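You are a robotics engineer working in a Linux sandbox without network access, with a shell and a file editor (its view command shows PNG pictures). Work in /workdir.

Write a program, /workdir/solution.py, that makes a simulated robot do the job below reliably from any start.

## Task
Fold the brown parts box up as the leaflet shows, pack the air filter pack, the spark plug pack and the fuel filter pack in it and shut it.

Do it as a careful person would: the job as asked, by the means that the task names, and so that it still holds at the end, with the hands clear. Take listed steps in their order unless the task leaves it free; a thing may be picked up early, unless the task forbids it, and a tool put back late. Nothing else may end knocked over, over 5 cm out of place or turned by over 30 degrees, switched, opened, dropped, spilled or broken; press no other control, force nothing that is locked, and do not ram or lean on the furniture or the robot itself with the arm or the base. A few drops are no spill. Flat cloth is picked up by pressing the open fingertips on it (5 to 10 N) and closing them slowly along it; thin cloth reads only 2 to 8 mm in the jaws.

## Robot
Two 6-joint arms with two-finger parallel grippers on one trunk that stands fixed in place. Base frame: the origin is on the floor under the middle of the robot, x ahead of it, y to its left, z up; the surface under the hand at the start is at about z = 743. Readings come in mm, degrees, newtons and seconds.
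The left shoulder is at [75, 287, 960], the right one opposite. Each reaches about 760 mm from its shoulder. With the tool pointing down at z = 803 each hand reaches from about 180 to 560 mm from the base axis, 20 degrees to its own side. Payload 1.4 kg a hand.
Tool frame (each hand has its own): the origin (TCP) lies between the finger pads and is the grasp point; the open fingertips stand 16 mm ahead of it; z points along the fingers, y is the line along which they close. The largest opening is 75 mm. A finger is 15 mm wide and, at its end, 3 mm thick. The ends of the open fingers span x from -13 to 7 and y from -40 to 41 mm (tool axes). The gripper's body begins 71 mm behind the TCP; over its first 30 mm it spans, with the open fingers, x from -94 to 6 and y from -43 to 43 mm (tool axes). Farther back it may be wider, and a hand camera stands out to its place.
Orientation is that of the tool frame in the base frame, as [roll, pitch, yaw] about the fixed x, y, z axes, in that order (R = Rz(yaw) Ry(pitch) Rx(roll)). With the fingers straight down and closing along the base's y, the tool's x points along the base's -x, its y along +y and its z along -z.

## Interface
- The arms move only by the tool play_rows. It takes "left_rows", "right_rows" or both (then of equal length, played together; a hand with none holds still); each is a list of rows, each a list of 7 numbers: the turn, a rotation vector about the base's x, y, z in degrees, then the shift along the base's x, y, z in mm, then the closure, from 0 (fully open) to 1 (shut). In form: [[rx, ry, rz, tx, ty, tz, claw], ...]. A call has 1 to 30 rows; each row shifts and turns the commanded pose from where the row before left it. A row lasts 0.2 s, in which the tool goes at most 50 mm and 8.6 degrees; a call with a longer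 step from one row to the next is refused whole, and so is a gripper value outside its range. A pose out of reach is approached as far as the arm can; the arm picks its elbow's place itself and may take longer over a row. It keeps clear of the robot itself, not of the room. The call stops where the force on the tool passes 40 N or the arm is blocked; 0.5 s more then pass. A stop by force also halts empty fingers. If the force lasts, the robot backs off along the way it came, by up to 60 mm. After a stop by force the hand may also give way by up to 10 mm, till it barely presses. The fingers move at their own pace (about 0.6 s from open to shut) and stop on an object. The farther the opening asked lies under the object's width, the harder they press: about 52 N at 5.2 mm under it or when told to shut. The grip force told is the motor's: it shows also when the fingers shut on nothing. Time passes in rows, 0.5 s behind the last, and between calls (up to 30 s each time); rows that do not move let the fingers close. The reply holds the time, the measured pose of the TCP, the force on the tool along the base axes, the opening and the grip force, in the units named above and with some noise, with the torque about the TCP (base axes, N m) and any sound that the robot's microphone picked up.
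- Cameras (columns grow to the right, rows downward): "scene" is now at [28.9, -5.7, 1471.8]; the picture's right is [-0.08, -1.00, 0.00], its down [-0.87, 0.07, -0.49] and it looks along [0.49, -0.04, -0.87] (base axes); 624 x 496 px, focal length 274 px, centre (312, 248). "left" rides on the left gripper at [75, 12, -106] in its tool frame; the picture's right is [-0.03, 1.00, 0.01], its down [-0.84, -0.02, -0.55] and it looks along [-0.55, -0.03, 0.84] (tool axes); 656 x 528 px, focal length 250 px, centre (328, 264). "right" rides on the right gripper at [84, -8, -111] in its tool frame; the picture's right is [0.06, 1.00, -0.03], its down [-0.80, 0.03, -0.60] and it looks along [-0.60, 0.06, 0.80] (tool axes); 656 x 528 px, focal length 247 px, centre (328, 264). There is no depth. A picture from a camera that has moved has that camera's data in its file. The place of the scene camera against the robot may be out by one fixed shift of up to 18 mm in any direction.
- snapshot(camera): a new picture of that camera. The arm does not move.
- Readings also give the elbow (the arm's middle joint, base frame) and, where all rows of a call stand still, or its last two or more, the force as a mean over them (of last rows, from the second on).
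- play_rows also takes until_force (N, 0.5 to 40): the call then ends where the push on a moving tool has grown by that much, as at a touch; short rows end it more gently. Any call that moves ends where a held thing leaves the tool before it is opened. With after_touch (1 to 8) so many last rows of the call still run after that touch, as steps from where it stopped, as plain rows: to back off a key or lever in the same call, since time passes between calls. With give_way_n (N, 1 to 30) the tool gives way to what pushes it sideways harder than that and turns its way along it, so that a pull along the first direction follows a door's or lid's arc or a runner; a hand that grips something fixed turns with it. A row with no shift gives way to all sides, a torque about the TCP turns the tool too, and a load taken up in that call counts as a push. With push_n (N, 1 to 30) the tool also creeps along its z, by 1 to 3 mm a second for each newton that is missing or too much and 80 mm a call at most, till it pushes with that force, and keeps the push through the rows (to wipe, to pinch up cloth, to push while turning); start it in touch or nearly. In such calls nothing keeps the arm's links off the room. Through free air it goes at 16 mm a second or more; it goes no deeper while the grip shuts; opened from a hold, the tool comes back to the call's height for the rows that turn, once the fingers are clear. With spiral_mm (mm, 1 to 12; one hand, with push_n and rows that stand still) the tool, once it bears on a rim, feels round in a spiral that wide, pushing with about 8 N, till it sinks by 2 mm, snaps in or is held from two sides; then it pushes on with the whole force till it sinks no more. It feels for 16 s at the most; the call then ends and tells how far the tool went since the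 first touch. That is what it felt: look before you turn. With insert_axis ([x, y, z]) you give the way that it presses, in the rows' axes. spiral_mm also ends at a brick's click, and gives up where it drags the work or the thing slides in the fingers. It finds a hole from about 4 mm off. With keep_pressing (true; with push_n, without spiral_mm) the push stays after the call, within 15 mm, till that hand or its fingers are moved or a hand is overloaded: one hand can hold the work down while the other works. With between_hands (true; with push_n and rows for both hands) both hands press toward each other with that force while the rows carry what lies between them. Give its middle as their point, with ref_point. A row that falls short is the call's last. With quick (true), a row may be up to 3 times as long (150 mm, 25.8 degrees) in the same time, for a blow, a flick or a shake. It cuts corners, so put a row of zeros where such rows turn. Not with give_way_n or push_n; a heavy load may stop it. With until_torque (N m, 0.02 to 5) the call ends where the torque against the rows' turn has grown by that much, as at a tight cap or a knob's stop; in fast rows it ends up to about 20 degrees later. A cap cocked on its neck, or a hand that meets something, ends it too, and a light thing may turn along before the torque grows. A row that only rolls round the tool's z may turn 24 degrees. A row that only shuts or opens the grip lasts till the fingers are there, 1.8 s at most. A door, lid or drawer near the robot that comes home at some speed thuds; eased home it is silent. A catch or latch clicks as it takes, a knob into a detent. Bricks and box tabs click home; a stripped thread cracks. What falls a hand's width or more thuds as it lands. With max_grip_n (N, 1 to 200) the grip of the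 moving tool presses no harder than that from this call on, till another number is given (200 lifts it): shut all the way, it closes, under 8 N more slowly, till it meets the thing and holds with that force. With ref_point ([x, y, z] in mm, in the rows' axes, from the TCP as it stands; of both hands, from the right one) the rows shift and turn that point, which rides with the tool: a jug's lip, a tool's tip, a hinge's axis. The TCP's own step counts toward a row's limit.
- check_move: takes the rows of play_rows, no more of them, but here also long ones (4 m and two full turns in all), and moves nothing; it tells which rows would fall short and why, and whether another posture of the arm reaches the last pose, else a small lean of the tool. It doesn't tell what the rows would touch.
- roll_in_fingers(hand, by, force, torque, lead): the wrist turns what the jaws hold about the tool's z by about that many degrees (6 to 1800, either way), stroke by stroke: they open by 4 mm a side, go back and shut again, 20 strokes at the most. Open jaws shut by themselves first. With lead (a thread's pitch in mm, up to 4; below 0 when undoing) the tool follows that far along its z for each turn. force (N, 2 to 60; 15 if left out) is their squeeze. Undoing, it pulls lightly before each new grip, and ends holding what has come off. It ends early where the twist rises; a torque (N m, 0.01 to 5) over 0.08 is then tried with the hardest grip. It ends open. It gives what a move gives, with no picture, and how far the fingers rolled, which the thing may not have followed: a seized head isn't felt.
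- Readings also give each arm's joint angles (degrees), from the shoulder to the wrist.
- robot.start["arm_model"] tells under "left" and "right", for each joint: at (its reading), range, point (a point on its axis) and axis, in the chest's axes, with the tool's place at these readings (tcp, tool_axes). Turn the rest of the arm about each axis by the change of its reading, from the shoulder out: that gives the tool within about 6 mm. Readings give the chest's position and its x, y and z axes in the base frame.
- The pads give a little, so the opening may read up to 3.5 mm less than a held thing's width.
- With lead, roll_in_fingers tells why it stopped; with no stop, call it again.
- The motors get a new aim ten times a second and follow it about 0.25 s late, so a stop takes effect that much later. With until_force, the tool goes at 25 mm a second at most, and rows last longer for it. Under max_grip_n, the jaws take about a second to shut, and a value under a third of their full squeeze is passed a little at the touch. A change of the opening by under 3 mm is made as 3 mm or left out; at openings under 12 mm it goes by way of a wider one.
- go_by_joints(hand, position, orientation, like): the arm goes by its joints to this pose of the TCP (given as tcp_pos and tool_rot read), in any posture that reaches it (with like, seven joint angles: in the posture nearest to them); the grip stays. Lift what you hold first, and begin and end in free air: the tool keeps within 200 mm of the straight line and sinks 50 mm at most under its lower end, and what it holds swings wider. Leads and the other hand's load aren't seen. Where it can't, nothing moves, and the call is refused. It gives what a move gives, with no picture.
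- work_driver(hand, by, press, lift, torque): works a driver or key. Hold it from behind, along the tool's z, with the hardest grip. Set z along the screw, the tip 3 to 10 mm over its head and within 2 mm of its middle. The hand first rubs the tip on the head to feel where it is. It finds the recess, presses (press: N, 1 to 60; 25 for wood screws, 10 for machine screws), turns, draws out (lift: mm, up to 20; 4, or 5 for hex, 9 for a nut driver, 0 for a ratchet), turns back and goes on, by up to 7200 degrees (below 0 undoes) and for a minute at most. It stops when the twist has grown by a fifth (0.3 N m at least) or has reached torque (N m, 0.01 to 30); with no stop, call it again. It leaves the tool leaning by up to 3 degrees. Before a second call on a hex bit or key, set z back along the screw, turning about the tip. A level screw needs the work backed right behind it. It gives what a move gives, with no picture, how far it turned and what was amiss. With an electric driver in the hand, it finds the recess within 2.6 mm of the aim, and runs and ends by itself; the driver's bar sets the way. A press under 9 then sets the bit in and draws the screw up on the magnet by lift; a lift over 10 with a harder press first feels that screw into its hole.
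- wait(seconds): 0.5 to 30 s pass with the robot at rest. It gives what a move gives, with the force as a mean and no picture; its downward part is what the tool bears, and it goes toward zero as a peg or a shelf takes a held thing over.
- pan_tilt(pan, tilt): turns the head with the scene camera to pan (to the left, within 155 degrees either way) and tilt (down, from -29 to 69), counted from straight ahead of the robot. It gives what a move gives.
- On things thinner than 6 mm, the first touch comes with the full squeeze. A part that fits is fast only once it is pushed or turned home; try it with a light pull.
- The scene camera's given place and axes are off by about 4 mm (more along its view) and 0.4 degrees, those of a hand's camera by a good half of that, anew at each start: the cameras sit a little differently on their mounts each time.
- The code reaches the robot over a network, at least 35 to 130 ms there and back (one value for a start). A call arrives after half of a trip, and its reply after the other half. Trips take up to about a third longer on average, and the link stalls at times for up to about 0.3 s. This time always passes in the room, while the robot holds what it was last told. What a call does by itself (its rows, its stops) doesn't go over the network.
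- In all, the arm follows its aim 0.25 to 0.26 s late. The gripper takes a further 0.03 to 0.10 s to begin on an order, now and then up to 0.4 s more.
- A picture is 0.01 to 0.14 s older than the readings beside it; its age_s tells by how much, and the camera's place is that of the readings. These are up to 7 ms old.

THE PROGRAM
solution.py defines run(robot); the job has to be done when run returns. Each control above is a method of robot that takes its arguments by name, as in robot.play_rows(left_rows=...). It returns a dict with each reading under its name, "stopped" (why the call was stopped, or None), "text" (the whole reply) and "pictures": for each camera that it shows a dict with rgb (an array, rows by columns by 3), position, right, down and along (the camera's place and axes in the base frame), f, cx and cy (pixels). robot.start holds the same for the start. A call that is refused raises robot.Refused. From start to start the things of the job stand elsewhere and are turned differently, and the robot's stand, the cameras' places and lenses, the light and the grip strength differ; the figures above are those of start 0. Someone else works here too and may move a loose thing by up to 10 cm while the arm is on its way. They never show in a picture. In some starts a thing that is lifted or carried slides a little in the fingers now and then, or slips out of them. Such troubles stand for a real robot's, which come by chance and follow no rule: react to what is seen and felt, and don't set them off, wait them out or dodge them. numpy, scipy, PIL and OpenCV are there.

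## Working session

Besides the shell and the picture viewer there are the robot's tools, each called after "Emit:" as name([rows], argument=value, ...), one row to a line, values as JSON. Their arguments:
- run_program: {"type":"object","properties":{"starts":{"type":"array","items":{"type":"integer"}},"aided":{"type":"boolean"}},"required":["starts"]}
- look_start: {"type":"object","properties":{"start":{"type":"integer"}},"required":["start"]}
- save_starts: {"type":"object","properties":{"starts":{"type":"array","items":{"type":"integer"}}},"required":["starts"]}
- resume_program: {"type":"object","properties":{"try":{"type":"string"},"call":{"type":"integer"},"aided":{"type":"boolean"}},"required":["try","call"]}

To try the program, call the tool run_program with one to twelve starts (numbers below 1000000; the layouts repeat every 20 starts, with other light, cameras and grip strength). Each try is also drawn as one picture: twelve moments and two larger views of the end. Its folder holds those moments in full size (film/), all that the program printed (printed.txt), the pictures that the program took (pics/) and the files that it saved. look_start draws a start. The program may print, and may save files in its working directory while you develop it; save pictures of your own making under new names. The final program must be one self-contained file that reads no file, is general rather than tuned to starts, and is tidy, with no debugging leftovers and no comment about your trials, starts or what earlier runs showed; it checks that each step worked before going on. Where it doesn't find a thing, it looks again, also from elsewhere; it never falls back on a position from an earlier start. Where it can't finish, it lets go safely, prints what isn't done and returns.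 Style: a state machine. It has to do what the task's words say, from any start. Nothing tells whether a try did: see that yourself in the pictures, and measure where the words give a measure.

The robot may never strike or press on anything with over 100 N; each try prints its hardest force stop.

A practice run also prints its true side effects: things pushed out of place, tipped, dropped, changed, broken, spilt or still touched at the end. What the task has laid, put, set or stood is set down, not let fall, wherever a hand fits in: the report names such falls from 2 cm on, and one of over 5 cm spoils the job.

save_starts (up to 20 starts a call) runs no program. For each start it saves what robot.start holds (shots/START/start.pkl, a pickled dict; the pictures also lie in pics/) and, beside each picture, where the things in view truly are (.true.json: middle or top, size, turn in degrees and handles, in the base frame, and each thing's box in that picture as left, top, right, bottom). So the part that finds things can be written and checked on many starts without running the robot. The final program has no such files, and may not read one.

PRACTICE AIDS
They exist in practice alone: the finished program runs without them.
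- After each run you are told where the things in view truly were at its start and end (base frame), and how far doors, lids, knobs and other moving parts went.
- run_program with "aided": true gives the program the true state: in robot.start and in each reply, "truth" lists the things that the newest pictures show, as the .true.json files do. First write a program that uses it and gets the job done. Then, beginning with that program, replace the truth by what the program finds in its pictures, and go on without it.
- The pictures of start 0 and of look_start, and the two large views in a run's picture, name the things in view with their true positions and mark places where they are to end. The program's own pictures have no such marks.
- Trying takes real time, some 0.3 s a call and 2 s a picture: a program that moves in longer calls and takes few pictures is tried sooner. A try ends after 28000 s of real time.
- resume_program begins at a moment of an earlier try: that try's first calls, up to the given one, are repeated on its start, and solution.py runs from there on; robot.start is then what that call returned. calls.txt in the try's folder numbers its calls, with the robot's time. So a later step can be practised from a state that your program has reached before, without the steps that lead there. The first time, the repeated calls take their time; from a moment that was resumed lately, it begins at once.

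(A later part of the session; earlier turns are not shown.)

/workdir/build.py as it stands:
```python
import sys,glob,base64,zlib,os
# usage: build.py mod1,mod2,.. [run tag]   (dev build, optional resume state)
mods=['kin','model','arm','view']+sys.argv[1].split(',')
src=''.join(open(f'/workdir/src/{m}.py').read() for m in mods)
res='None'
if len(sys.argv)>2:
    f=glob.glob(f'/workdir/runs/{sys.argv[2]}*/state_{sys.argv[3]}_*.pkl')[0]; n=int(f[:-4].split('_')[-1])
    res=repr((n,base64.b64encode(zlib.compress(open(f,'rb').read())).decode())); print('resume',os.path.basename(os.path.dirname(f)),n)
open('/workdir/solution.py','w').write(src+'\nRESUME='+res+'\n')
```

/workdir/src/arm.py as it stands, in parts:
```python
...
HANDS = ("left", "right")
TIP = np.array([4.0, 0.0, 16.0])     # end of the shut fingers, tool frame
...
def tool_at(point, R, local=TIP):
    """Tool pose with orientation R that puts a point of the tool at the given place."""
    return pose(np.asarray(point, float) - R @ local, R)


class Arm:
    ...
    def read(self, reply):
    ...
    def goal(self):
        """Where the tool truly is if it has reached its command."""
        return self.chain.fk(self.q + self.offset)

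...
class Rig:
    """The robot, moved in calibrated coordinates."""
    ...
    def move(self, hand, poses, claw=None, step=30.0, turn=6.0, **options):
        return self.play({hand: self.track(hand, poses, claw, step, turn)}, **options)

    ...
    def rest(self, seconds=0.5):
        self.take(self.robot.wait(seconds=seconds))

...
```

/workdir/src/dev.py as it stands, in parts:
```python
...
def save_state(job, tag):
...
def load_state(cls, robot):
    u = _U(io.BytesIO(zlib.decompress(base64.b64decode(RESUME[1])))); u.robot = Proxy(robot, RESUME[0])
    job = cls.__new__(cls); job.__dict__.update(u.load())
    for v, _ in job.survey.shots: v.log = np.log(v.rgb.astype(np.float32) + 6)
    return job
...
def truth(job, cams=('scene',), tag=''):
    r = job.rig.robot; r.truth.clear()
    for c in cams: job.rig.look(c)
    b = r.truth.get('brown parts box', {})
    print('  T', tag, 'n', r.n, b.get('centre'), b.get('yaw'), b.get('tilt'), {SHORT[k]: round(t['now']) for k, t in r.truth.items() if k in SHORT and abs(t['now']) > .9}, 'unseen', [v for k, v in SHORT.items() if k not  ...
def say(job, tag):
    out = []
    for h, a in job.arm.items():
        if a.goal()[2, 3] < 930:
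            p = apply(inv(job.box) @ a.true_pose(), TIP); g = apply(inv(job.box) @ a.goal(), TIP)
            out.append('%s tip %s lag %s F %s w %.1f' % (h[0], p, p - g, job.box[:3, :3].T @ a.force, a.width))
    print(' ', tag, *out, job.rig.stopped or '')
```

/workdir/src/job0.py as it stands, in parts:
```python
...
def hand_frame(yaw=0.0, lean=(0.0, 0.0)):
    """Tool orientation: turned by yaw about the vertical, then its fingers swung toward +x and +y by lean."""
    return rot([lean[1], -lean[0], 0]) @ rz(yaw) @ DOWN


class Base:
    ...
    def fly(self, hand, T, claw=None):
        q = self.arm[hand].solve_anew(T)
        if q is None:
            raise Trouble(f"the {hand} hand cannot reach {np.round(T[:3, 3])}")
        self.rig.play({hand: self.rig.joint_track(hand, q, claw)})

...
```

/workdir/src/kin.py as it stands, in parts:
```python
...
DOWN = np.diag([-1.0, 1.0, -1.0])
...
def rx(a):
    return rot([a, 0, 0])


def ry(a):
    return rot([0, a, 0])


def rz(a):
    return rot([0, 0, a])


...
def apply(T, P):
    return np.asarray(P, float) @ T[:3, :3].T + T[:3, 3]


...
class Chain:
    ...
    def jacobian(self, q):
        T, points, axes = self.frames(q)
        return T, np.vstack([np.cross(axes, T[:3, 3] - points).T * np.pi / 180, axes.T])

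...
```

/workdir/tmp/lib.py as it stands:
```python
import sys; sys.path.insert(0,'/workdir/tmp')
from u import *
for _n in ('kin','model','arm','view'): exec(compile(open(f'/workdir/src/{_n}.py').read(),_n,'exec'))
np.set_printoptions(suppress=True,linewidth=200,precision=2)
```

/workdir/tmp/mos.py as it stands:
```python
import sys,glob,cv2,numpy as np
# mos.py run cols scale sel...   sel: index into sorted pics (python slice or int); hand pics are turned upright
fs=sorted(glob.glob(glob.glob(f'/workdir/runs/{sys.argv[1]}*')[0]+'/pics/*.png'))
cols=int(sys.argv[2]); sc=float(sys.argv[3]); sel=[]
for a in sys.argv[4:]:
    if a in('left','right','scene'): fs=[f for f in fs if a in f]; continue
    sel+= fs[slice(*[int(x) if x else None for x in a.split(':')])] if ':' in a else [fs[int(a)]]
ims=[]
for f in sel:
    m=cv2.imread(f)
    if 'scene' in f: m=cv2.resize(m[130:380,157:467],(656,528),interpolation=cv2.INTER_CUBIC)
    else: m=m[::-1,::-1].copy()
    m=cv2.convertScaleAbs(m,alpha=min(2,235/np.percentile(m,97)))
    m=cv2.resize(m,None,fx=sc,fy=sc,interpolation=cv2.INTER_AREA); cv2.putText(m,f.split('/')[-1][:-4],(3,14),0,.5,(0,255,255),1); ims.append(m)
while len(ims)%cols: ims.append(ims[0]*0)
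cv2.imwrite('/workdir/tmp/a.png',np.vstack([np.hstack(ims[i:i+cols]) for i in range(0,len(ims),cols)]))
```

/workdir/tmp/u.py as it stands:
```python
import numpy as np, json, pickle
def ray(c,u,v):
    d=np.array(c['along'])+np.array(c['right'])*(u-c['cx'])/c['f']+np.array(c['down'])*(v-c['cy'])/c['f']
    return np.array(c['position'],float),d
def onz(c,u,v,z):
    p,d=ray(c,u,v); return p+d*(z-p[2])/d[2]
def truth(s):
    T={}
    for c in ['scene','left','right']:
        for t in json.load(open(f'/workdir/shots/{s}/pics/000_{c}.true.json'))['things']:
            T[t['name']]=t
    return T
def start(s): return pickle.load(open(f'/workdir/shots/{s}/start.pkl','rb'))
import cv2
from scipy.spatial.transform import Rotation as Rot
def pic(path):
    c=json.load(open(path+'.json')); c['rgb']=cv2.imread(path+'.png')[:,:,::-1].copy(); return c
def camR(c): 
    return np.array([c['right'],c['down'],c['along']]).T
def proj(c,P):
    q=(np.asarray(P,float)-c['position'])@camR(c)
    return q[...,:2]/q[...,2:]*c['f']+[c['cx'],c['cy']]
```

View /workdir/tmp/a.png

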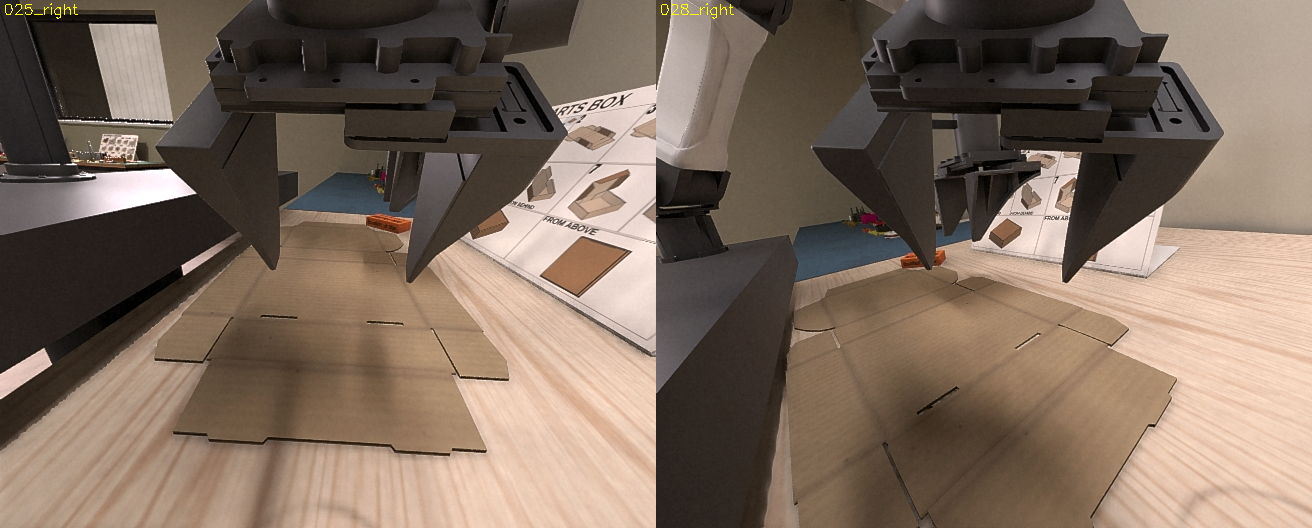

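```bash
cd /workdir; cat > src/exp.py <<'EOF'
def run(robot):
    job=load_state(Base,robot)
    rig=job.rig; B=job.box
    def P(x,y,z): return apply(B,[x,y,z])
    yaw=job.survey.places[-1][2]
    RL=rz(yaw)@hand_frame(-45,(0,-15))
    job.fly('left',tool_at(P(0,170,60),RL),1)
    rig.move('left',[tool_at(P(0,170,-14),RL)]*3); say(job,'press')
    R=rz(yaw)@ry(8)@rx(30)@rz(90)@DOWN
    F=np.array([4,-37.5,16.])
    job.fly('right',tool_at(P(162,-20,60),R,F),0)
    for z in (4,0,-4):
        rig.move('right',[tool_at(P(162,-20,z),R,F)]*3); say(job,'down %d'%z)
    for x in (154,148,142):
        rig.move('right',[tool_at(P(x,-20,-4),R,F)]*3); say(job,'in %d'%x)
    truth(job,('right',))
    for a in (10,20,30,45):
        rig.move('right',[tool_at(P(96.5+46*np.cos(np.radians(a)),-20,49*np.sin(np.radians(a))-5),R,F)]*3,step=3); say(job,'arc %d'%a)
        truth(job,('right',))
    save_state(job,'a45')
    truth(job,('left','scene'))
EOF
python3 build.py job0,dev,exp 004 cal
```

```text
resume 004_start7 17
```

Emit:
resume_program(try="004_start7", call=17, aided=true)

```text
start 7: the program ran to its end; ended at 56 s after 20 calls; force stops 0; side effects: kit box lid is still touched; kit box right side is still touched; picture: runs/005_start7/film.png
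truly, at the start (base frame, mm): brown parts box middle [307.0, 6.0, 748.0], turned 5.0 degrees; air filter pack middle [408.0, 338.0, 758.0], turned 141.0 degrees; brown parts box inside top [307.0, 7.0, 749.0], turned 5.0 degrees; spark plug pack middle [227.0, -332.0, 758.0], turned -26.0 degrees; fuel filter pack middle [366.0, -322.0, 758.0], turned 13.0 degrees; brown parts box inner wall middle [323.0, -161.0, 748.0], turned to -0.0 degrees (shut 90.0, open 0.0); brown parts box wall top middle [320.0, -132.0, 748.0], turned to -0.0 degrees (shut 90.0, open 0.0); brown parts box front wall middle [317.0, -102.0, 748.0], turned to -0.0 degrees (shut 90.0, open 0.0); brown parts box right front ear middle [440.0, -90.0, 748.0], turned to -0.0 degrees (shut 90.0, open 0.0); brown parts box back wall middle [298.0, 113.0, 748.0], turned to -0.0 degrees (shut 90.0, open 0.0); brown parts box left front ear middle [195.0, -113.0, 748.0], turned to -0.0 degrees (shut 90.0, open 0.0); brown parts box left back ear middle [175.0, 102.0, 748.0], turned to 0.0 degrees (shut 90.0, open 0.0); brown parts box left side middle [185.0, -6.0, 748.0], turned to 0.0 degrees (shut 90.0, open 0.0); brown parts box lid middle [288.0, 216.0, 748.0], turned to 0.0 degrees (shut 90.0, open 0.0); brown parts box left lid wing middle [176.0, 209.0, 748.0], turned to 0.0 degrees (shut 90.0, open 0.0); brown parts box right side middle [430.0, 17.0, 748.0], turned to 0.0 degrees (shut 90.0, open 0.0)
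truly, at the end (base frame, mm): brown parts box middle [306.0, 7.0, 770.0], turned 5.0 degrees; air filter pack middle [408.0, 338.0, 758.0], turned 141.0 degrees; brown parts box inside top [306.0, 9.0, 771.0], turned 5.0 degrees; spark plug pack middle [227.0, -332.0, 758.0], turned -26.0 degrees; fuel filter pack middle [366.0, -322.0, 758.0], turned 13.0 degrees; brown parts box right side middle [429.0, 18.0, 772.0], turned to 3.5 degrees (shut 90.0, open 0.0); brown parts box lid middle [288.0, 215.0, 748.0], turned to 8.2 degrees (shut 90.0, open 0.0); brown parts box back wall middle [297.0, 113.0, 751.0], turned to 2.6 degrees (shut 90.0, open 0.0); brown parts box right front ear middle [437.0, -88.0, 792.0], turned to 0.0 degrees (shut 90.0, open 0.0); brown parts box right lid wing middle [400.0, 228.0, 748.0], turned to 0.1 degrees (shut 90.0, open 0.0); brown parts box left lid wing middle [176.0, 209.0, 748.0], turned to 0.1 degrees (shut 90.0, open 0.0); brown parts box right back ear middle [419.0, 123.0, 753.0], turned to 2.7 degrees (shut 90.0, open 0.0); brown parts box lid flap middle [280.0, 314.0, 748.0], turned to 0.0 degrees (shut 90.0, open 0.0); brown parts box front wall middle [315.0, -99.0, 791.0], turned to 0.0 degrees (shut 90.0, open 0.0); brown parts box left back ear middle [174.0, 102.0, 752.0], turned to 2.9 degrees (shut 90.0, open 0.0); brown parts box wall top middle [317.0, -128.0, 796.0], turned to 0.0 degrees (shut 90.0, open 0.0)
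truly, parts that move: brown parts box inner wall turns from 90 (shut) to 0 (open) degrees: -0 at the start, -0 to -0 on the way, -0 at the end; brown parts box wall top turns from 90 (shut) to 0 (open) degrees: -0 at the start, -0 to -0 on the way, 0 at the end; brown parts box front wall turns from 90 (shut) to 0 (open) degrees: -0 at the start, -0 to -0 on the way, 0 at the end; brown parts box right front ear turns from 90 (shut) to 0 (open) degrees: -0 at the start, -0 to -0 on the way, 0 at the end; brown parts box back wall turns from 90 (shut) to 0 (open) degrees: -0 at the start, -0 to 2.6 on the way, 2.6 at the end; brown parts box left front ear turns from 90 (shut) to 0 (open) degrees: -0 at the start, -0 to -0 on the way, -0 at the end; brown parts box left back ear turns from 90 (shut) to 0 (open) degrees: 0 at the start, 0 to 2.9 on the way, 2.9 at the end; brown parts box left side turns from 90 (shut) to 0 (open) degrees: 0 at the start, 0 to 0 on the way, -0 at the end
  press l tip [  1.1 170.5  -0.2] lag [ 1.1  0.5 13.8] F [-1.4  2.9 13.9] w 0.0 
  down 4 l tip [  1.1 170.5  -0.2] lag [ 1.1  0.5 13.8] F [-1.   2.5 14. ] w 0.0 r tip [126.4 -20.6  13.1] lag [ 1.6 -0.6  3.9] F [ 0.3 -0.3  0.8] w 75.0 
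  down 0 l tip [  1.1 170.5  -0.2] lag [ 1.1  0.5 13.8] F [-1.1  2.1 13.6] w 0.0 r tip [125.9 -20.7   8.7] lag [ 1.1 -0.7  3.4] F [-1.2 -0.9  0.9] w 75.0 
  down -4 l tip [  1.1 170.5  -0.2] lag [ 1.1  0.5 13.8] F [-0.9  2.3 13.9] w 0.0 r tip [125.9 -20.5   4.6] lag [ 1.  -0.5  3.4] F [-0.2 -0.4  2.2] w 75.0 
  in 154 l tip [  1.1 170.5  -0.3] lag [ 1.1  0.5 13.7] F [-1.6  1.7 13.7] w 0.0 r tip [125.4 -20.6   3.9] lag [ 8.5 -0.6  2.7] F [3.5 1.  1.4] w 75.0 
  in 148 l tip [  1.1 170.5  -0.2] lag [ 1.1  0.5 13.8] F [-1.2  2.3 13.7] w 0.0 r tip [121.6 -20.2   3.3] lag [10.8 -0.2  2.1] F [4.1 0.8 0.9] w 75.0 
  in 142 l tip [  1.1 170.5  -0.2] lag [ 1.1  0.5 13.8] F [-1.6  1.9 13.8] w 0.0 r tip [116.6 -19.7   3.2] lag [11.7  0.3  1.9] F [3.7 0.8 0.5] w 75.0 
  T  n 27 [307.0, 6.0, 748.0] 5.0 0 {} unseen ['side-', 'fear-', 'inner']
  arc 10 l tip [  1.1 170.4  -0.2] lag [ 1.1  0.4 13.8] F [-1.6  1.9 14.1] w 0.0 r tip [116.1 -20.1   5.2] lag [11.5 -0.1 -3.5] F [ 2.1  0.2 -1.7] w 75.0 
  T  n 29 [307.0, 6.0, 749.0] 5.0 1 {} unseen ['side-', 'fear-', 'inner']
  arc 20 l tip [  1.1 170.4  -0.2] lag [ 1.1  0.4 13.8] F [-1.2  1.8 14.2] w 0.0 r tip [115.9 -20.   14.8] lag [13.3 -0.  -2.2] F [ 3.1  0.7 -1.6] w 75.0 
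  T  n 31 [307.0, 6.0, 756.0] 5.0 4 {'side+': 1, 'lid': 3} unseen ['side-', 'fear-', 'inner']
  arc 30 l tip [  1.1 170.4  -0.2] lag [ 1.1  0.4 13.8] F [-1.6  2.6 14.1] w 0.0 r tip [115.6 -19.6  22.8] lag [16.4  0.4 -1.9] F [ 3.5  0.7 -1.4] w 75.0 
  T  n 33 [307.0, 6.0, 762.0] 5.0 7 {'side+': 2, 'lid': 6, 'back': 1, 'bear+': 2, 'bear-': 2} unseen ['side-', 'fear-', 'inner']
  arc 45 l tip [  0.7 170.   -0.2] lag [ 0.7 -0.  13.8] F [-1.6  1.6 13.4] w 0.0 r tip [113.4 -19.9  33.1] lag [21.5  0.1 -1.7] F [ 4.9  0.7 -1.3] w 75.0 
  T  n 35 [306.0, 7.0, 770.0] 5.0 11 {'side+': 4, 'lid': 8, 'back': 3, 'bear+': 3, 'bear-': 3} unseen ['side-', 'fear-', 'inner']
== saved a45 call 35 t 55.3
  T  n 37 [306.0, 7.0, 770.0] 5.0 11 {'side+': 4, 'lid': 8, 'back': 3, 'bear+': 3, 'bear-': 3} unseen ['side-', 'fear-', 'inner']
```

```bash
cd /workdir; cat > src/exp.py <<'EOF'
def run(robot):
    job=load_state(Base,robot)
    rig=job.rig; B=job.box
    def P(x,y,z): return apply(B,[x,y,z])
    yaw=job.survey.places[-1][2]
    RL=rz(yaw)@rx(-35)@rz(-90)@DOWN
    job.fly('left',tool_at(P(10,40,60),RL),1)
    rig.move('left',[tool_at(P(10,40,-16),RL)]*3); say(job,'press')
    R=rz(yaw)@ry(8)@rx(30)@rz(90)@DOWN
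    job.fly('right',tool_at(P(162,-20,60),R),1)
    def go(pts,tag,step=8):
        rig.move('right',[tool_at(P(x,-20,z),R) for x,z in pts],step=step); say(job,tag)
    go([(162,-4),(141,-4)],'in')
    go([(139,5),(135,15)],'up'); truth(job,('right',))
    go([(125,25)],'up'); truth(job,('right',))
    for pts in ([(115,30)],[(100,35)],[(85,35)],[(70,35)],[(60,22)],[(58,8)],[(58,-5)]):
        go([(125,30)]+([(70,35)] if pts[0][0]<70 else [])+pts,'push %s'%pts); truth(job,('left',))
        go([(max(pts[0][0],75),35),(150,30)],'back'); truth(job,('left',))
    rig.rest(10); truth(job,('left','scene'))
    save_state(job,'a45')
EOF
python3 build.py job0,dev,exp 004 cal
```

```text
resume 004_start7 17
```

Emit:
resume_program(try="004_start7", call=17, aided=true)

```text
start 7: the program ran to its end; ended at 99 s after 39 calls; force stops 0; side effects: kit box is still touched; picture: runs/006_start7/film.png
truly, at the start (base frame, mm): brown parts box middle [307.0, 6.0, 748.0], turned 5.0 degrees; air filter pack middle [408.0, 338.0, 758.0], turned 141.0 degrees; brown parts box inside top [307.0, 7.0, 749.0], turned 5.0 degrees; spark plug pack middle [227.0, -332.0, 758.0], turned -26.0 degrees; fuel filter pack middle [366.0, -322.0, 758.0], turned 13.0 degrees; brown parts box inner wall middle [323.0, -161.0, 748.0], turned to -0.0 degrees (shut 90.0, open 0.0); brown parts box wall top middle [320.0, -132.0, 748.0], turned to -0.0 degrees (shut 90.0, open 0.0); brown parts box front wall middle [317.0, -102.0, 748.0], turned to -0.0 degrees (shut 90.0, open 0.0); brown parts box right front ear middle [440.0, -90.0, 748.0], turned to -0.0 degrees (shut 90.0, open 0.0); brown parts box back wall middle [298.0, 113.0, 748.0], turned to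 -0.0 degrees (shut 90.0, open 0.0); brown parts box left front ear middle [195.0, -113.0, 748.0], turned to -0.0 degrees (shut 90.0, open 0.0); brown parts box left back ear middle [175.0, 102.0, 748.0], turned to 0.0 degrees (shut 90.0, open 0.0); brown parts box left side middle [185.0, -6.0, 748.0], turned to 0.0 degrees (shut 90.0, open 0.0); brown parts box lid middle [288.0, 216.0, 748.0], turned to 0.0 degrees (shut 90.0, open 0.0); brown parts box left lid wing middle [176.0, 209.0, 748.0], turned to 0.0 degrees (shut 90.0, open 0.0); brown parts box right side middle [430.0, 17.0, 748.0], turned to 0.0 degrees (shut 90.0, open 0.0)
truly, at the end (base frame, mm): brown parts box middle [313.0, -3.0, 748.0], turned 5.0 degrees; air filter pack middle [408.0, 338.0, 758.0], turned 141.0 degrees; brown parts box inside top [313.0, -2.0, 749.0], turned 5.0 degrees; spark plug pack middle [227.0, -332.0, 758.0], turned -26.0 degrees; brown parts box right side middle [436.0, 7.0, 748.0], turned to 1.3 degrees (shut 90.0, open 0.0); brown parts box back wall middle [304.0, 105.0, 748.0], turned to 0.0 degrees (shut 90.0, open 0.0); brown parts box right front ear middle [445.0, -100.0, 748.0], turned to 0.0 degrees (shut 90.0, open 0.0); brown parts box right back ear middle [426.0, 115.0, 748.0], turned to 0.0 degrees (shut 90.0, open 0.0); brown parts box left side middle [190.0, -14.0, 748.0], turned to 0.0 degrees (shut 90.0, open 0.0); brown parts box left back ear middle [181.0, 93.0, 748.0], turned to 0.0 degrees (shut 90.0, open 0.0); brown parts box front wall middle [323.0, -111.0, 748.0], turned to -0.0 degrees (shut 90.0, open 0.0); brown parts box lid middle [295.0, 207.0, 748.0], turned to -0.0 degrees (shut 90.0, open 0.0); brown parts box wall top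 middle [325.0, -141.0, 748.0], turned to -0.0 degrees (shut 90.0, open 0.0); brown parts box left lid wing middle [183.0, 201.0, 748.0], turned to 0.0 degrees (shut 90.0, open 0.0); brown parts box left front ear middle [200.0, -121.0, 748.0], turned to -0.0 degrees (shut 90.0, open 0.0); brown parts box inner wall middle [328.0, -170.0, 748.0], turned to 0.0 degrees (shut 90.0, open 0.0)
truly, parts that move: brown parts box inner wall turns from 90 (shut) to 0 (open) degrees: -0 at the start, -0 to -0 on the way, 0 at the end; brown parts box wall top turns from 90 (shut) to 0 (open) degrees: -0 at the start, -0 to -0 on the way, -0 at the end; brown parts box front wall turns from 90 (shut) to 0 (open) degrees: -0 at the start, -0 to -0 on the way, -0 at the end; brown parts box right front ear turns from 90 (shut) to 0 (open) degrees: -0 at the start, -0 to -0 on the way, 0 at the end; brown parts box back wall turns from 90 (shut) to 0 (open) degrees: -0 at the start, -0 to -0 on the way, 0 at the end; brown parts box left front ear turns from 90 (shut) to 0 (open) degrees: -0 at the start, -0 to -0 on the way, -0 at the end; brown parts box left back ear turns from 90 (shut) to 0 (open) degrees: 0 at the start, 0 to 0 on the way, 0 at the end; brown parts box left side turns from 90 (shut) to 0 (open) degrees: 0 at the start, 0 to 0 on the way, 0 at the end
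ag [-1.2  1.4  1.6] F [-5.1 -1.2  0.7] w 0.0 
  T  n 33 [312.0, -2.0, 748.0] 5.0 0 {'side+': 1} unseen ['inner', 'flap']
  push [(85, 35)] l tip [16.3 32.5  1.5] lag [ 6.3 -7.5 17.5] F [-1.7  3.2 10. ] w 0.0 r tip [ 85.9 -21.5  33. ] lag [ 0.9 -1.5 -2. ] F [3.4 1.5 0.2] w 0.0 
  T  n 35 [312.0, -2.0, 748.0] 5.0 0 {'side+': 1} unseen ['fear-', 'flap']
  back l tip [16.3 32.4  1.5] lag [ 6.3 -7.6 17.5] F [-2.9  2.6 10.2] w 0.0 r tip [148.5 -19.4  30.8] lag [-1.5  0.6  0.8] F [-4.  -1.1  0.1] w 0.0 
  T  n 37 [312.0, -2.0, 748.0] 5.0 0 {'side+': 1} unseen ['inner', 'flap']
  push [(70, 35)] l tip [16.6 32.1  1.6] lag [ 6.6 -7.9 17.6] F [-2.   3.1 11.3] w 0.0 r tip [ 71.5 -22.1  32.6] lag [ 1.5 -2.1 -2.4] F [ 1.7  1.9 -0.7] w 0.0 
  T  n 39 [312.0, -2.0, 748.0] 5.0 0 {'side+': 1} unseen ['fear-', 'flap']
  back l tip [16.7 31.9  1.5] lag [ 6.7 -8.1 17.5] F [-2.9  2.9 11. ] w 0.0 r tip [149.1 -19.9  31.1] lag [-0.9  0.1  1.1] F [-6.6 -1.4  0.1] w 0.0 
  T  n 41 [313.0, -2.0, 748.0] 5.0 0 {'side+': 1} unseen ['inner', 'flap']
  push [(60, 22)] l tip [16.8 31.8  1.5] lag [ 6.8 -8.2 17.5] F [-2.3  2.7 10.8] w 0.0 r tip [ 64.5 -20.8  20.7] lag [ 4.5 -0.8 -1.3] F [ 2.9  0.4 -0.5] w 0.0 
  T  n 43 [313.0, -2.0, 748.0] 5.0 0 {'side+': 1} unseen ['flap', 'wing-']
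  back l tip [16.9 31.6  1.5] lag [ 6.9 -8.4 17.5] F [-1.7  3.1 10.4] w 0.0 r tip [150.  -19.4  30.1] lag [0.  0.6 0.1] F [-4.6 -1.4  0.7] w 0.0 
  T  n 45 [313.0, -2.0, 748.0] 5.0 0 {'side+': 1} unseen ['inner', 'flap']
  push [(58, 8)] l tip [16.8 31.5  1.5] lag [ 6.8 -8.5 17.5] F [-1.7  3.7  8.9] w 0.0 r tip [ 65.1 -19.1  14.1] lag [7.1 0.9 6.1] F [ 1.  -2.2  2.7] w 0.0 
  T  n 47 [313.0, -3.0, 748.0] 5.0 0 {'side+': 1} unseen ['flap', 'wing-']
  back l tip [16.9 31.5  1.5] lag [ 6.9 -8.5 17.5] F [-2.7  3.2 10.2] w 0.0 r tip [149.2 -18.4  30.9] lag [-0.8  1.6  0.9] F [-5.9 -1.9  0.2] w 0.0 
  T  n 49 [313.0, -3.0, 748.0] 5.0 0 {'side+': 1} unseen ['inner', 'flap']
  push [(58, -5)] l tip [16.8 31.4  1.4] lag [ 6.8 -8.6 17.4] F [-1.8  3.6  9.7] w 0.0 r tip [ 66.6 -16.1  11.8] lag [ 8.6  3.9 16.8] F [ 2.9 -2.8  6.8] w 0.0 
  T  n 51 [313.0, -3.0, 748.0] 5.0 0 {'side+': 1} unseen ['fear-', 'flap']
  back l tip [16.9 31.2  1.5] lag [ 6.9 -8.8 17.5] F [-1.3  2.9 10.6] w 0.0 r tip [148.8 -16.8  31.9] lag [-1.2  3.2  1.9] F [-2.9 -1.1  0.1] w 0.0 
  T  n 53 [313.0, -3.0, 748.0] 5.0 0 {'side+': 1} unseen ['inner', 'flap']
  T  n 56 [313.0, -3.0, 748.0] 5.0 0 {'side+': 1} unseen ['flap']
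== saved a45 call 56 t 99.1
```

```bash
cd /workdir; head -12 runs/006*/printed.txt; python3 tmp/mos.py 006 3 .7 3 4 5 -5 -3 -1
```

```text
  press l tip [16.2 33.9  1.4] lag [ 6.2 -6.1 17.4] F [-2.2  4.2 12.3] w 0.0 
  in l tip [16.3 33.4  1.4] lag [ 6.3 -6.6 17.4] F [-1.4  4.8 11.5] w 0.0 r tip [160.6 -20.7   0.1] lag [19.6 -0.7  4.1] F [5.6 0.1 1.6] w 0.0 
  up l tip [16.  33.   1.5] lag [ 6.  -7.  17.5] F [-1.1  4.  10.3] w 0.0 r tip [139.  -23.   10.5] lag [ 4.  -3.  -4.5] F [ 5.3  1.2 -0.4] w 0.0 
  T  n 23 [312.0, -1.0, 748.0] 5.0 0 {'side+': 1} unseen ['flap', 'wing-']
  up l tip [16.1 32.9  1.5] lag [ 6.1 -7.1 17.5] F [-2.   2.2 11.5] w 0.0 r tip [128.2 -24.   21.4] lag [ 3.2 -4.  -3.6] F [ 2.8  1.2 -0.4] w 0.0 
  T  n 25 [312.0, -1.0, 748.0] 5.0 0 {'side+': 1} unseen ['flap', 'wing-']
  push [(115, 30)] l tip [16.1 32.9  1.5] lag [ 6.1 -7.1 17.5] F [-2.7  4.1 10.6] w 0.0 r tip [116.8 -23.5  26.9] lag [ 1.8 -3.5 -3.1] F [5.3 1.6 0.5] w 0.0 
  T  n 27 [312.0, -1.0, 748.0] 5.0 0 {'side+': 1} unseen ['fear-', 'flap']
  back l tip [16.2 32.8  1.5] lag [ 6.2 -7.2 17.5] F [-1.7  3.  10.3] w 0.0 r tip [148.8 -18.7  31.2] lag [-1.2  1.3  1.2] F [-4.  -1.3  0.5] w 0.0 
  T  n 29 [312.0, -2.0, 748.0] 5.0 0 {'side+': 1} unseen ['inner', 'flap']
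  push [(100, 35)] l tip [16.2 32.7  1.5] lag [ 6.2 -7.3 17.5] F [-1.9  3.6 11. ] w 0.0 r tip [102.  -21.4  33.1] lag [ 2.  -1.4 -1.9] F [2.6 1.1 0. ] w 0.0 
  T  n 31 [312.0, -2.0, 748.0] 5.0 0 {'side+': 1} unseen ['fear-', 'flap']
```

View /workdir/tmp/a.png

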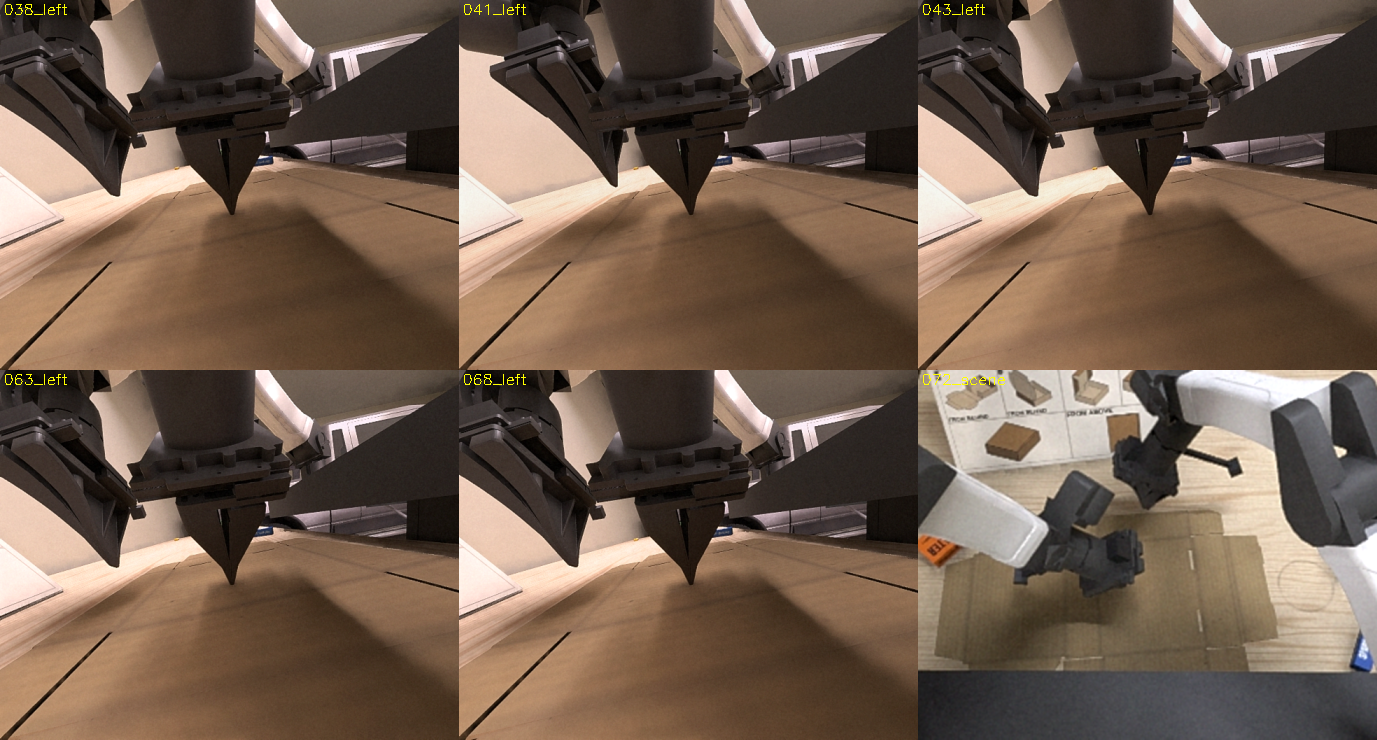

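```bash
cd /workdir; cat >> src/dev.py <<'EOF'
KLOG = []
_take = Rig.take
def _take2(s, reply):
    r = _take(s, reply)
    for h, a in s.arm.items():
        KLOG.append((h, a.q.copy(), a.q_read.copy(), a.chain.jacobian(a.q_read)[1], np.r_[reply[h + '_contact_force'], reply[h + '_wrist_torque']], reply['stopped']))
    return r
Rig.take = _take2
EOF
cat > src/exp.py <<'EOF'
def run(robot):
    job=load_state(Base,robot)
    rig=job.rig; B=job.box
    def P(x,y,z): return apply(B,[x,y,z])
    yaw=job.survey.places[-1][2]
    RL=rz(yaw)@rx(-35)@rz(-90)@DOWN
    job.fly('left',tool_at(P(-20,50,60),RL),1)
    rig.move('left',[tool_at(P(-20,50,0),RL),tool_at(P(-26,57,-16),RL)]); say(job,'press')
    R=rz(yaw)@ry(8)@rx(30)@rz(90)@DOWN
    F=np.array([4,-37.5,16.])
    job.fly('right',tool_at(P(162,-30,60),R,F),0)
    def go(pts,tag,step=8,F=F,claw=None):
        rig.move('right',[tool_at(P(x,-30,z),R,F) for x,z in pts],step=step,claw=claw); say(job,tag)
    go([(162,-4),(135,-4)],'in')
    go([(133,5),(128,15)],'up'); truth(job,('left',))
    go([(120,25)],'up'); truth(job,('left',))
    go([(110,30)],'up'); truth(job,('left',))
    go([(160,30)],'back'); truth(job,('left',))
    go([(160,5),(130,8),(110,30),(90,35)],'up'); truth(job,('left',))
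    go([(160,35)],'back'); truth(job,('left',))
    save_state(job,'a90')
    go([(160,15)],'shut',claw=1,F=TIP)
    for pts in ([(85,35)],[(70,35)],[(60,22)],[(58,8)],[(58,-5)]):
        go([(150,12),(125,15),(100,35)]+([(70,35)] if pts[0][0]<70 else [])+pts,'push %s'%pts,F=TIP); truth(job,('left',))
        go([(max(pts[0][0],75),35),(150,30)],'back',F=TIP); truth(job,('left',))
    rig.rest(10); truth(job,('left','scene'))
    save_state(job,'end')
    pickle.dump(KLOG,open('k.pkl','wb'))
EOF
sed -i "s/, 'unseen', \[v for k, v in SHORT.items() if k not in r.truth\])/, '?' + ','.join(v for k, v in SHORT.items() if k not in r.truth))/" src/dev.py
python3 - <<'EOF'
s=open('/workdir/src/dev.py').read()
s=s.replace("def say(job, tag):","def say(job, tag, hands=HANDS):").replace("if a.goal()[2, 3] < 930:","if a.goal()[2, 3] < 930 and h in hands:")
s+='''
def quiet(f):
    def g(robot):
        try: f(robot)
        except Exception: traceback.print_exc(file=__import__('sys').stdout)
        print(' ' * 3000)
    return g
'''
open('/workdir/src/dev.py','w').write(s)
EOF
sed -i "s/src+'\\\\nRESUME='+res+'\\\\n'/src+'\\\\nRESUME='+res+'\\\\nrun=quiet(run)\\\\n'/" build.py; tail -1 build.py
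python3 build.py job0,dev,exp 004 cal
```

```text
open('/workdir/solution.py','w').write(src+'\nRESUME='+res+'\nrun=quiet(run)\n')
resume 004_start7 17
```

Emit:
resume_program(try="004_start7", call=17, aided=true)

```text
start 7: the program ran to its end; ended at 107 s after 40 calls; force stops 0; side effects: kit box is still touched; picture: runs/007_start7/film.png
truly, at the start (base frame, mm): brown parts box middle [307.0, 6.0, 748.0], turned 5.0 degrees; air filter pack middle [408.0, 338.0, 758.0], turned 141.0 degrees; brown parts box inside top [307.0, 7.0, 749.0], turned 5.0 degrees; spark plug pack middle [227.0, -332.0, 758.0], turned -26.0 degrees; fuel filter pack middle [366.0, -322.0, 758.0], turned 13.0 degrees; brown parts box inner wall middle [323.0, -161.0, 748.0], turned to -0.0 degrees (shut 90.0, open 0.0); brown parts box wall top middle [320.0, -132.0, 748.0], turned to -0.0 degrees (shut 90.0, open 0.0); brown parts box front wall middle [317.0, -102.0, 748.0], turned to -0.0 degrees (shut 90.0, open 0.0); brown parts box right front ear middle [440.0, -90.0, 748.0], turned to -0.0 degrees (shut 90.0, open 0.0); brown parts box back wall middle [298.0, 113.0, 748.0], turned to -0.0 degrees (shut 90.0, open 0.0); brown parts box left front ear middle [195.0, -113.0, 748.0], turned to -0.0 degrees (shut 90.0, open 0.0); brown parts box left back ear middle [175.0, 102.0, 748.0], turned to 0.0 degrees (shut 90.0, open 0.0); brown parts box left side middle [185.0, -6.0, 748.0], turned to 0.0 degrees (shut 90.0, open 0.0); brown parts box lid middle [288.0, 216.0, 748.0], turned to 0.0 degrees (shut 90.0, open 0.0); brown parts box left lid wing middle [176.0, 209.0, 748.0], turned to 0.0 degrees (shut 90.0, open 0.0); brown parts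 box right side middle [430.0, 17.0, 748.0], turned to 0.0 degrees (shut 90.0, open 0.0)
truly, at the end (base frame, mm): brown parts box middle [310.0, -2.0, 748.0], turned 4.0 degrees; brown parts box inside top [310.0, -1.0, 749.0], turned 4.0 degrees; spark plug pack middle [227.0, -332.0, 758.0], turned -26.0 degrees; fuel filter pack middle [366.0, -322.0, 758.0], turned 13.0 degrees; brown parts box back wall middle [302.0, 106.0, 748.0], turned to 0.0 degrees (shut 90.0, open 0.0); brown parts box right side middle [433.0, 7.0, 748.0], turned to 0.0 degrees (shut 90.0, open 0.0); brown parts box right front ear middle [441.0, -101.0, 748.0], turned to 0.0 degrees (shut 90.0, open 0.0); brown parts box left back ear middle [179.0, 96.0, 748.0], turned to 0.0 degrees (shut 90.0, open 0.0); brown parts box left side middle [187.0, -12.0, 748.0], turned to 0.0 degrees (shut 90.0, open 0.0); brown parts box right back ear middle [425.0, 114.0, 748.0], turned to 0.0 degrees (shut 90.0, open 0.0); brown parts box lid middle [294.0, 208.0, 748.0], turned to -0.0 degrees (shut 90.0, open 0.0); brown parts box front wall middle [318.0, -110.0, 748.0], turned to -0.0 degrees (shut 90.0, open 0.0); brown parts box left lid wing middle [182.0, 203.0, 748.0], turned to 0.0 degrees (shut 90.0, open 0.0); brown parts box wall top middle [320.0, -140.0, 748.0], turned to -0.0 degrees (shut 90.0, open 0.0); brown parts box left front ear middle [195.0, -119.0, 748.0], turned to -0.0 degrees (shut 90.0, open 0.0); brown parts box right lid wing middle [406.0, 220.0, 748.0], turned to 0.0 degrees (shut 90.0, open 0.0)
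truly, parts that move: brown parts box inner wall turns from 90 (shut) to 0 (open) degrees: -0 at the start, -0 to -0 on the way, 0 at the end; brown parts box wall top turns from 90 (shut) to 0 (open) degrees: -0 at the start, -0 to -0 on the way, -0 at the end; brown parts box front wall turns from 90 (shut) to 0 (open) degrees: -0 at the start, -0 to -0 on the way, -0 at the end; brown parts box right front ear turns from 90 (shut) to 0 (open) degrees: -0 at the start, -0 to -0 on the way, 0 at the end; brown parts box back wall turns from 90 (shut) to 0 (open) degrees: -0 at the start, -0 to -0 on the way, 0 at the end; brown parts box left front ear turns from 90 (shut) to 0 (open) degrees: -0 at the start, -0 to -0 on the way, -0 at the end; brown parts box left back ear turns from 90 (shut) to 0 (open) degrees: 0 at the start, 0 to 0 on the way, 0 at the end; brown parts box left side turns from 90 (shut) to 0 (open) degrees: 0 at the start, 0 to 0 on the way, 0 at the end
```

```bash
cd /workdir; sed 's/l tip.*r tip/r tip/; s/ *$//' runs/007*/printed.txt; python3 tmp/mos.py 007 4 .5 3 4 5 7 8 -5 -3 -1
```

```text
  press l tip [-20.6  47.9   1.3] lag [ 5.4 -9.1 17.3] F [-2.8  7.1 16.8] w 0.0
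  in r tip [117.7 -29.7   2.4] lag [19.8  0.3  1.2] F [ 5.3 -0.4  0.1] w 75.0
  up r tip [ 94.9 -32.3  16.2] lag [ 4.1 -2.3 -4. ] F [ 3.   1.2 -1.5] w 75.0
  T  n 23 [308.0, 0.0, 748.0] 4.0 0 {} ?fear-,flap,wing+
  up r tip [ 88.2 -32.8  27.1] lag [ 5.3 -2.8 -3.1] F [ 1.3  0.4 -0.6] w 75.0
  T  n 25 [308.0, 0.0, 748.0] 4.0 0 {} ?fear-,flap,wing+
  up r tip [ 75.2 -33.4  31.7] lag [ 2.3 -3.4 -3.5] F [ 2.2  0.4 -0.2] w 75.0
  T  n 27 [308.0, 0.0, 748.0] 4.0 0 {} ?fear-,flap,wing+
  back r tip [121.9 -29.   34.9] lag [-0.9  1.  -0.3] F [-5.1 -2.  -0.3] w 75.0
  T  n 29 [308.0, 0.0, 748.0] 4.0 0 {} ?fear-,flap,wing+
  up r tip [ 54.4 -30.4  37.9] lag [ 1.6 -0.4 -2.3] F [ 2.2  0.5 -0.3] w 75.0
  T  n 31 [309.0, 0.0, 748.0] 4.0 0 {} ?fear-,flap,wing+
  back r tip [121.5 -28.3  41.4] lag [-1.4  1.7  1.2] F [-5.1 -2.7  0.1] w 75.0
  T  n 33 [309.0, -1.0, 748.0] 4.0 0 {} ?fear-,flap,wing+
== saved a90 call 33 t 56.0
  shut r tip [158.1 -28.1  18.1] lag [-1.9  1.9  3.1] F [-5.6 -2.3  0.4] w 0.0
  push [(85, 35)] r tip [ 86.6 -31.8  32.9] lag [ 1.6 -1.8 -2.1] F [ 2.6  0.9 -0.4] w 0.0
  T  n 36 [309.0, -1.0, 748.0] 4.0 0 {} ?fear-,flap,wing+
  back r tip [148.8 -28.3  32. ] lag [-1.2  1.7  2. ] F [-3.7 -1.4  0.9] w 0.0
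  T  n 38 [309.0, -1.0, 748.0] 4.0 0 {} ?inner,flap,wing+
  push [(70, 35)] r tip [ 71.9 -31.1  33.5] lag [ 1.9 -1.1 -1.5] F [2.2 1.5 0.3] w 0.0
  T  n 40 [309.0, -1.0, 748.0] 4.0 0 {} ?fear-,flap,wing+
  back r tip [149.5 -28.3  31.3] lag [-0.5  1.7  1.3] F [-3.7 -1.2 -0.1] w 0.0
  T  n 42 [309.0, -1.0, 748.0] 4.0 0 {} ?inner,flap,wing+
  push [(60, 22)] r tip [ 61.7 -30.   20.2] lag [ 1.7 -0.  -1.8] F [ 2.1  0.1 -1. ] w 0.0
  T  n 44 [309.0, -1.0, 748.0] 4.0 0 {} ?fear-,flap,wing+
  back r tip [149.5 -28.1  31. ] lag [-0.5  1.9  1. ] F [-3.4 -1.5  0.6] w 0.0
  T  n 46 [309.0, -2.0, 748.0] 4.0 0 {} ?inner,flap,wing+
  push [(58, 8)] r tip [ 62.3 -28.6  11.8] lag [4.3 1.4 3.8] F [ 1.1 -0.2  0.5] w 0.0
  T  n 48 [309.0, -2.0, 748.0] 4.0 0 {} ?fear-,flap,wing+
  back r tip [149.2 -28.   31.6] lag [-0.8  2.   1.6] F [-2.  -1.1 -0.8] w 0.0
  T  n 50 [310.0, -2.0, 748.0] 4.0 0 {} ?inner,flap,wing+
  push [(58, -5)] r tip [ 62.  -29.2   2. ] lag [4.  0.8 7. ] F [ 0.3 -0.9  2.5] w 0.0
  T  n 52 [310.0, -2.0, 748.0] 4.0 0 {} ?fear-,flap,wing+
  back r tip [150. -27.  33.] lag [0.1 3.  3. ] F [-3.8 -1.1  0.8] w 0.0
  T  n 54 [310.0, -2.0, 748.0] 4.0 0 {} ?inner,flap,wing+
  T  n 57 [310.0, -2.0, 748.0] 4.0 0 {} ?inner,flap,wing+
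== saved end call 57 t 106.5
```

View /workdir/tmp/a.png

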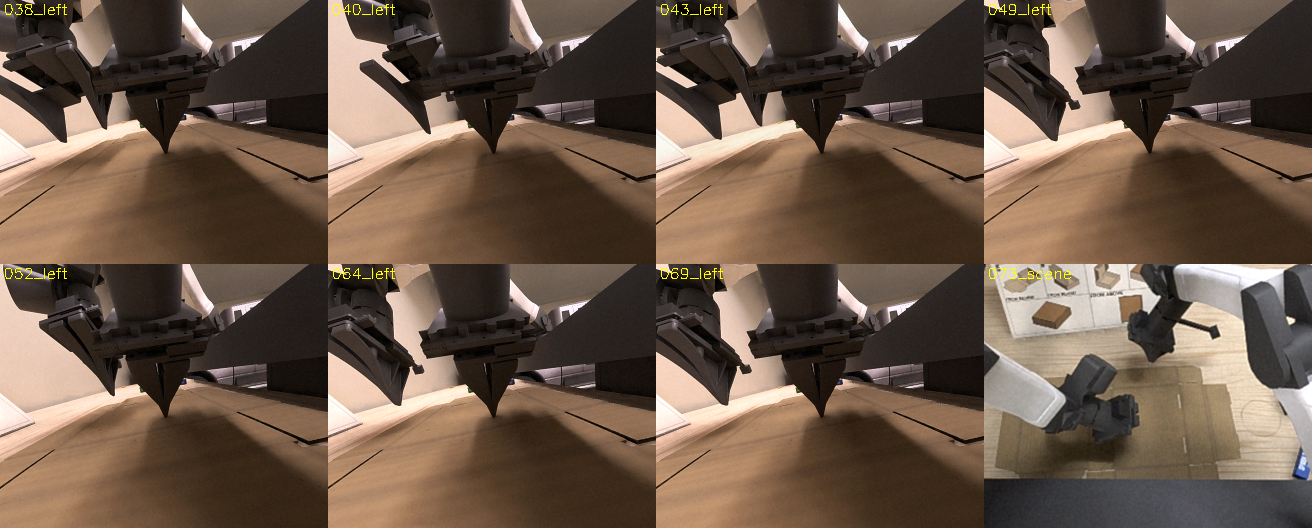

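```bash
cd /workdir; cat > tmp/k.py <<'EOF'
from lib import *
K=pickle.load(open('runs/007_start7/k.pkl','rb'))
for hand in HANDS:
    D=[];Tq=[]
    for h,q,qr,J,w,s in K:
        if h!=hand: continue
        tau=(J[:3].T*180/np.pi/1000)@w[:3]+J[3:].T@w[3:]
        D.append(qr-q);Tq.append(tau)
    D=np.array(D);Tq=np.array(Tq)
    for i in range(0,len(D),3): print(hand[0],D[i],Tq[i])
    print('K Nm/rad',(Tq*D).sum(0)/(D*D).sum(0)*180/np.pi)
EOF
python3 tmp/k.py
```

```text
l [-0.01 -0.74 -0.1   0.58  0.39  0.51] [ 0.11 -0.05  0.27  0.24 -0.07  0.06]
l [-0.13 -3.03 -0.28  0.57 -1.03  0.59] [-0.67 -3.16 -0.55  0.15 -0.24  0.12]
l [-0.13 -2.93 -0.28  0.17 -1.33  0.59] [-0.56 -3.14 -1.15 -0.22 -0.21  0.08]
l [-0.13 -2.83 -0.28  0.07 -1.43  0.59] [-0.38 -2.9  -0.64  0.03 -0.3   0.11]
l [-0.13 -2.83 -0.28 -0.13 -1.43  0.59] [-0.4  -3.04 -1.05 -0.21 -0.29  0.09]
l [-0.13 -2.73 -0.28 -0.33 -1.53  0.59] [-0.15 -2.97 -1.   -0.18 -0.44  0.09]
l [-0.13 -2.63 -0.28 -0.53 -1.53  0.59] [-0.23 -2.64 -0.55  0.01 -0.36  0.1 ]
l [-0.13 -2.63 -0.28 -0.73 -1.63  0.59] [-0.29 -2.5  -0.57 -0.01 -0.27  0.06]
K Nm/rad [135.03  59.65 148.8   10.27  14.28   9.69]
r [-0.21  0.46 -0.12 -0.12  0.07 -0.09] [ 0.1   0.28  0.14 -0.17 -0.1   0.02]
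r [-0.68  0.44 -1.05 -2.36  0.68 -0.78] [-1.45 -0.99 -1.73 -1.15  0.47 -0.25]
r [-0.2   0.67 -0.41  0.24  0.56 -0.22] [-0.4  -0.22 -0.68 -0.46  0.16 -0.08]
r [ 0.3  -0.27  0.02  0.09  0.46  0.29] [0.23 0.83 1.79 1.35 0.07 0.18]
r [ 0.15 -0.21 -0.    0.27  0.12  0.14] [ 0.31  0.26  1.01  0.97 -0.09  0.21]
r [-0.24  0.84 -0.81  0.44 -0.67 -0.18] [-0.47  0.08 -0.47 -0.43  0.17 -0.09]
r [ 0.15 -0.1  -0.2   0.27  0.22  0.24] [-0.    0.78  0.91  0.57  0.06  0.12]
r [ 0.25  0.1  -1.    0.77  0.22  0.24] [-0.13  0.38  1.    0.9   0.1   0.16]
K Nm/rad [ 75.2  -20.21  29.31  24.19   4.97  25.08]
```

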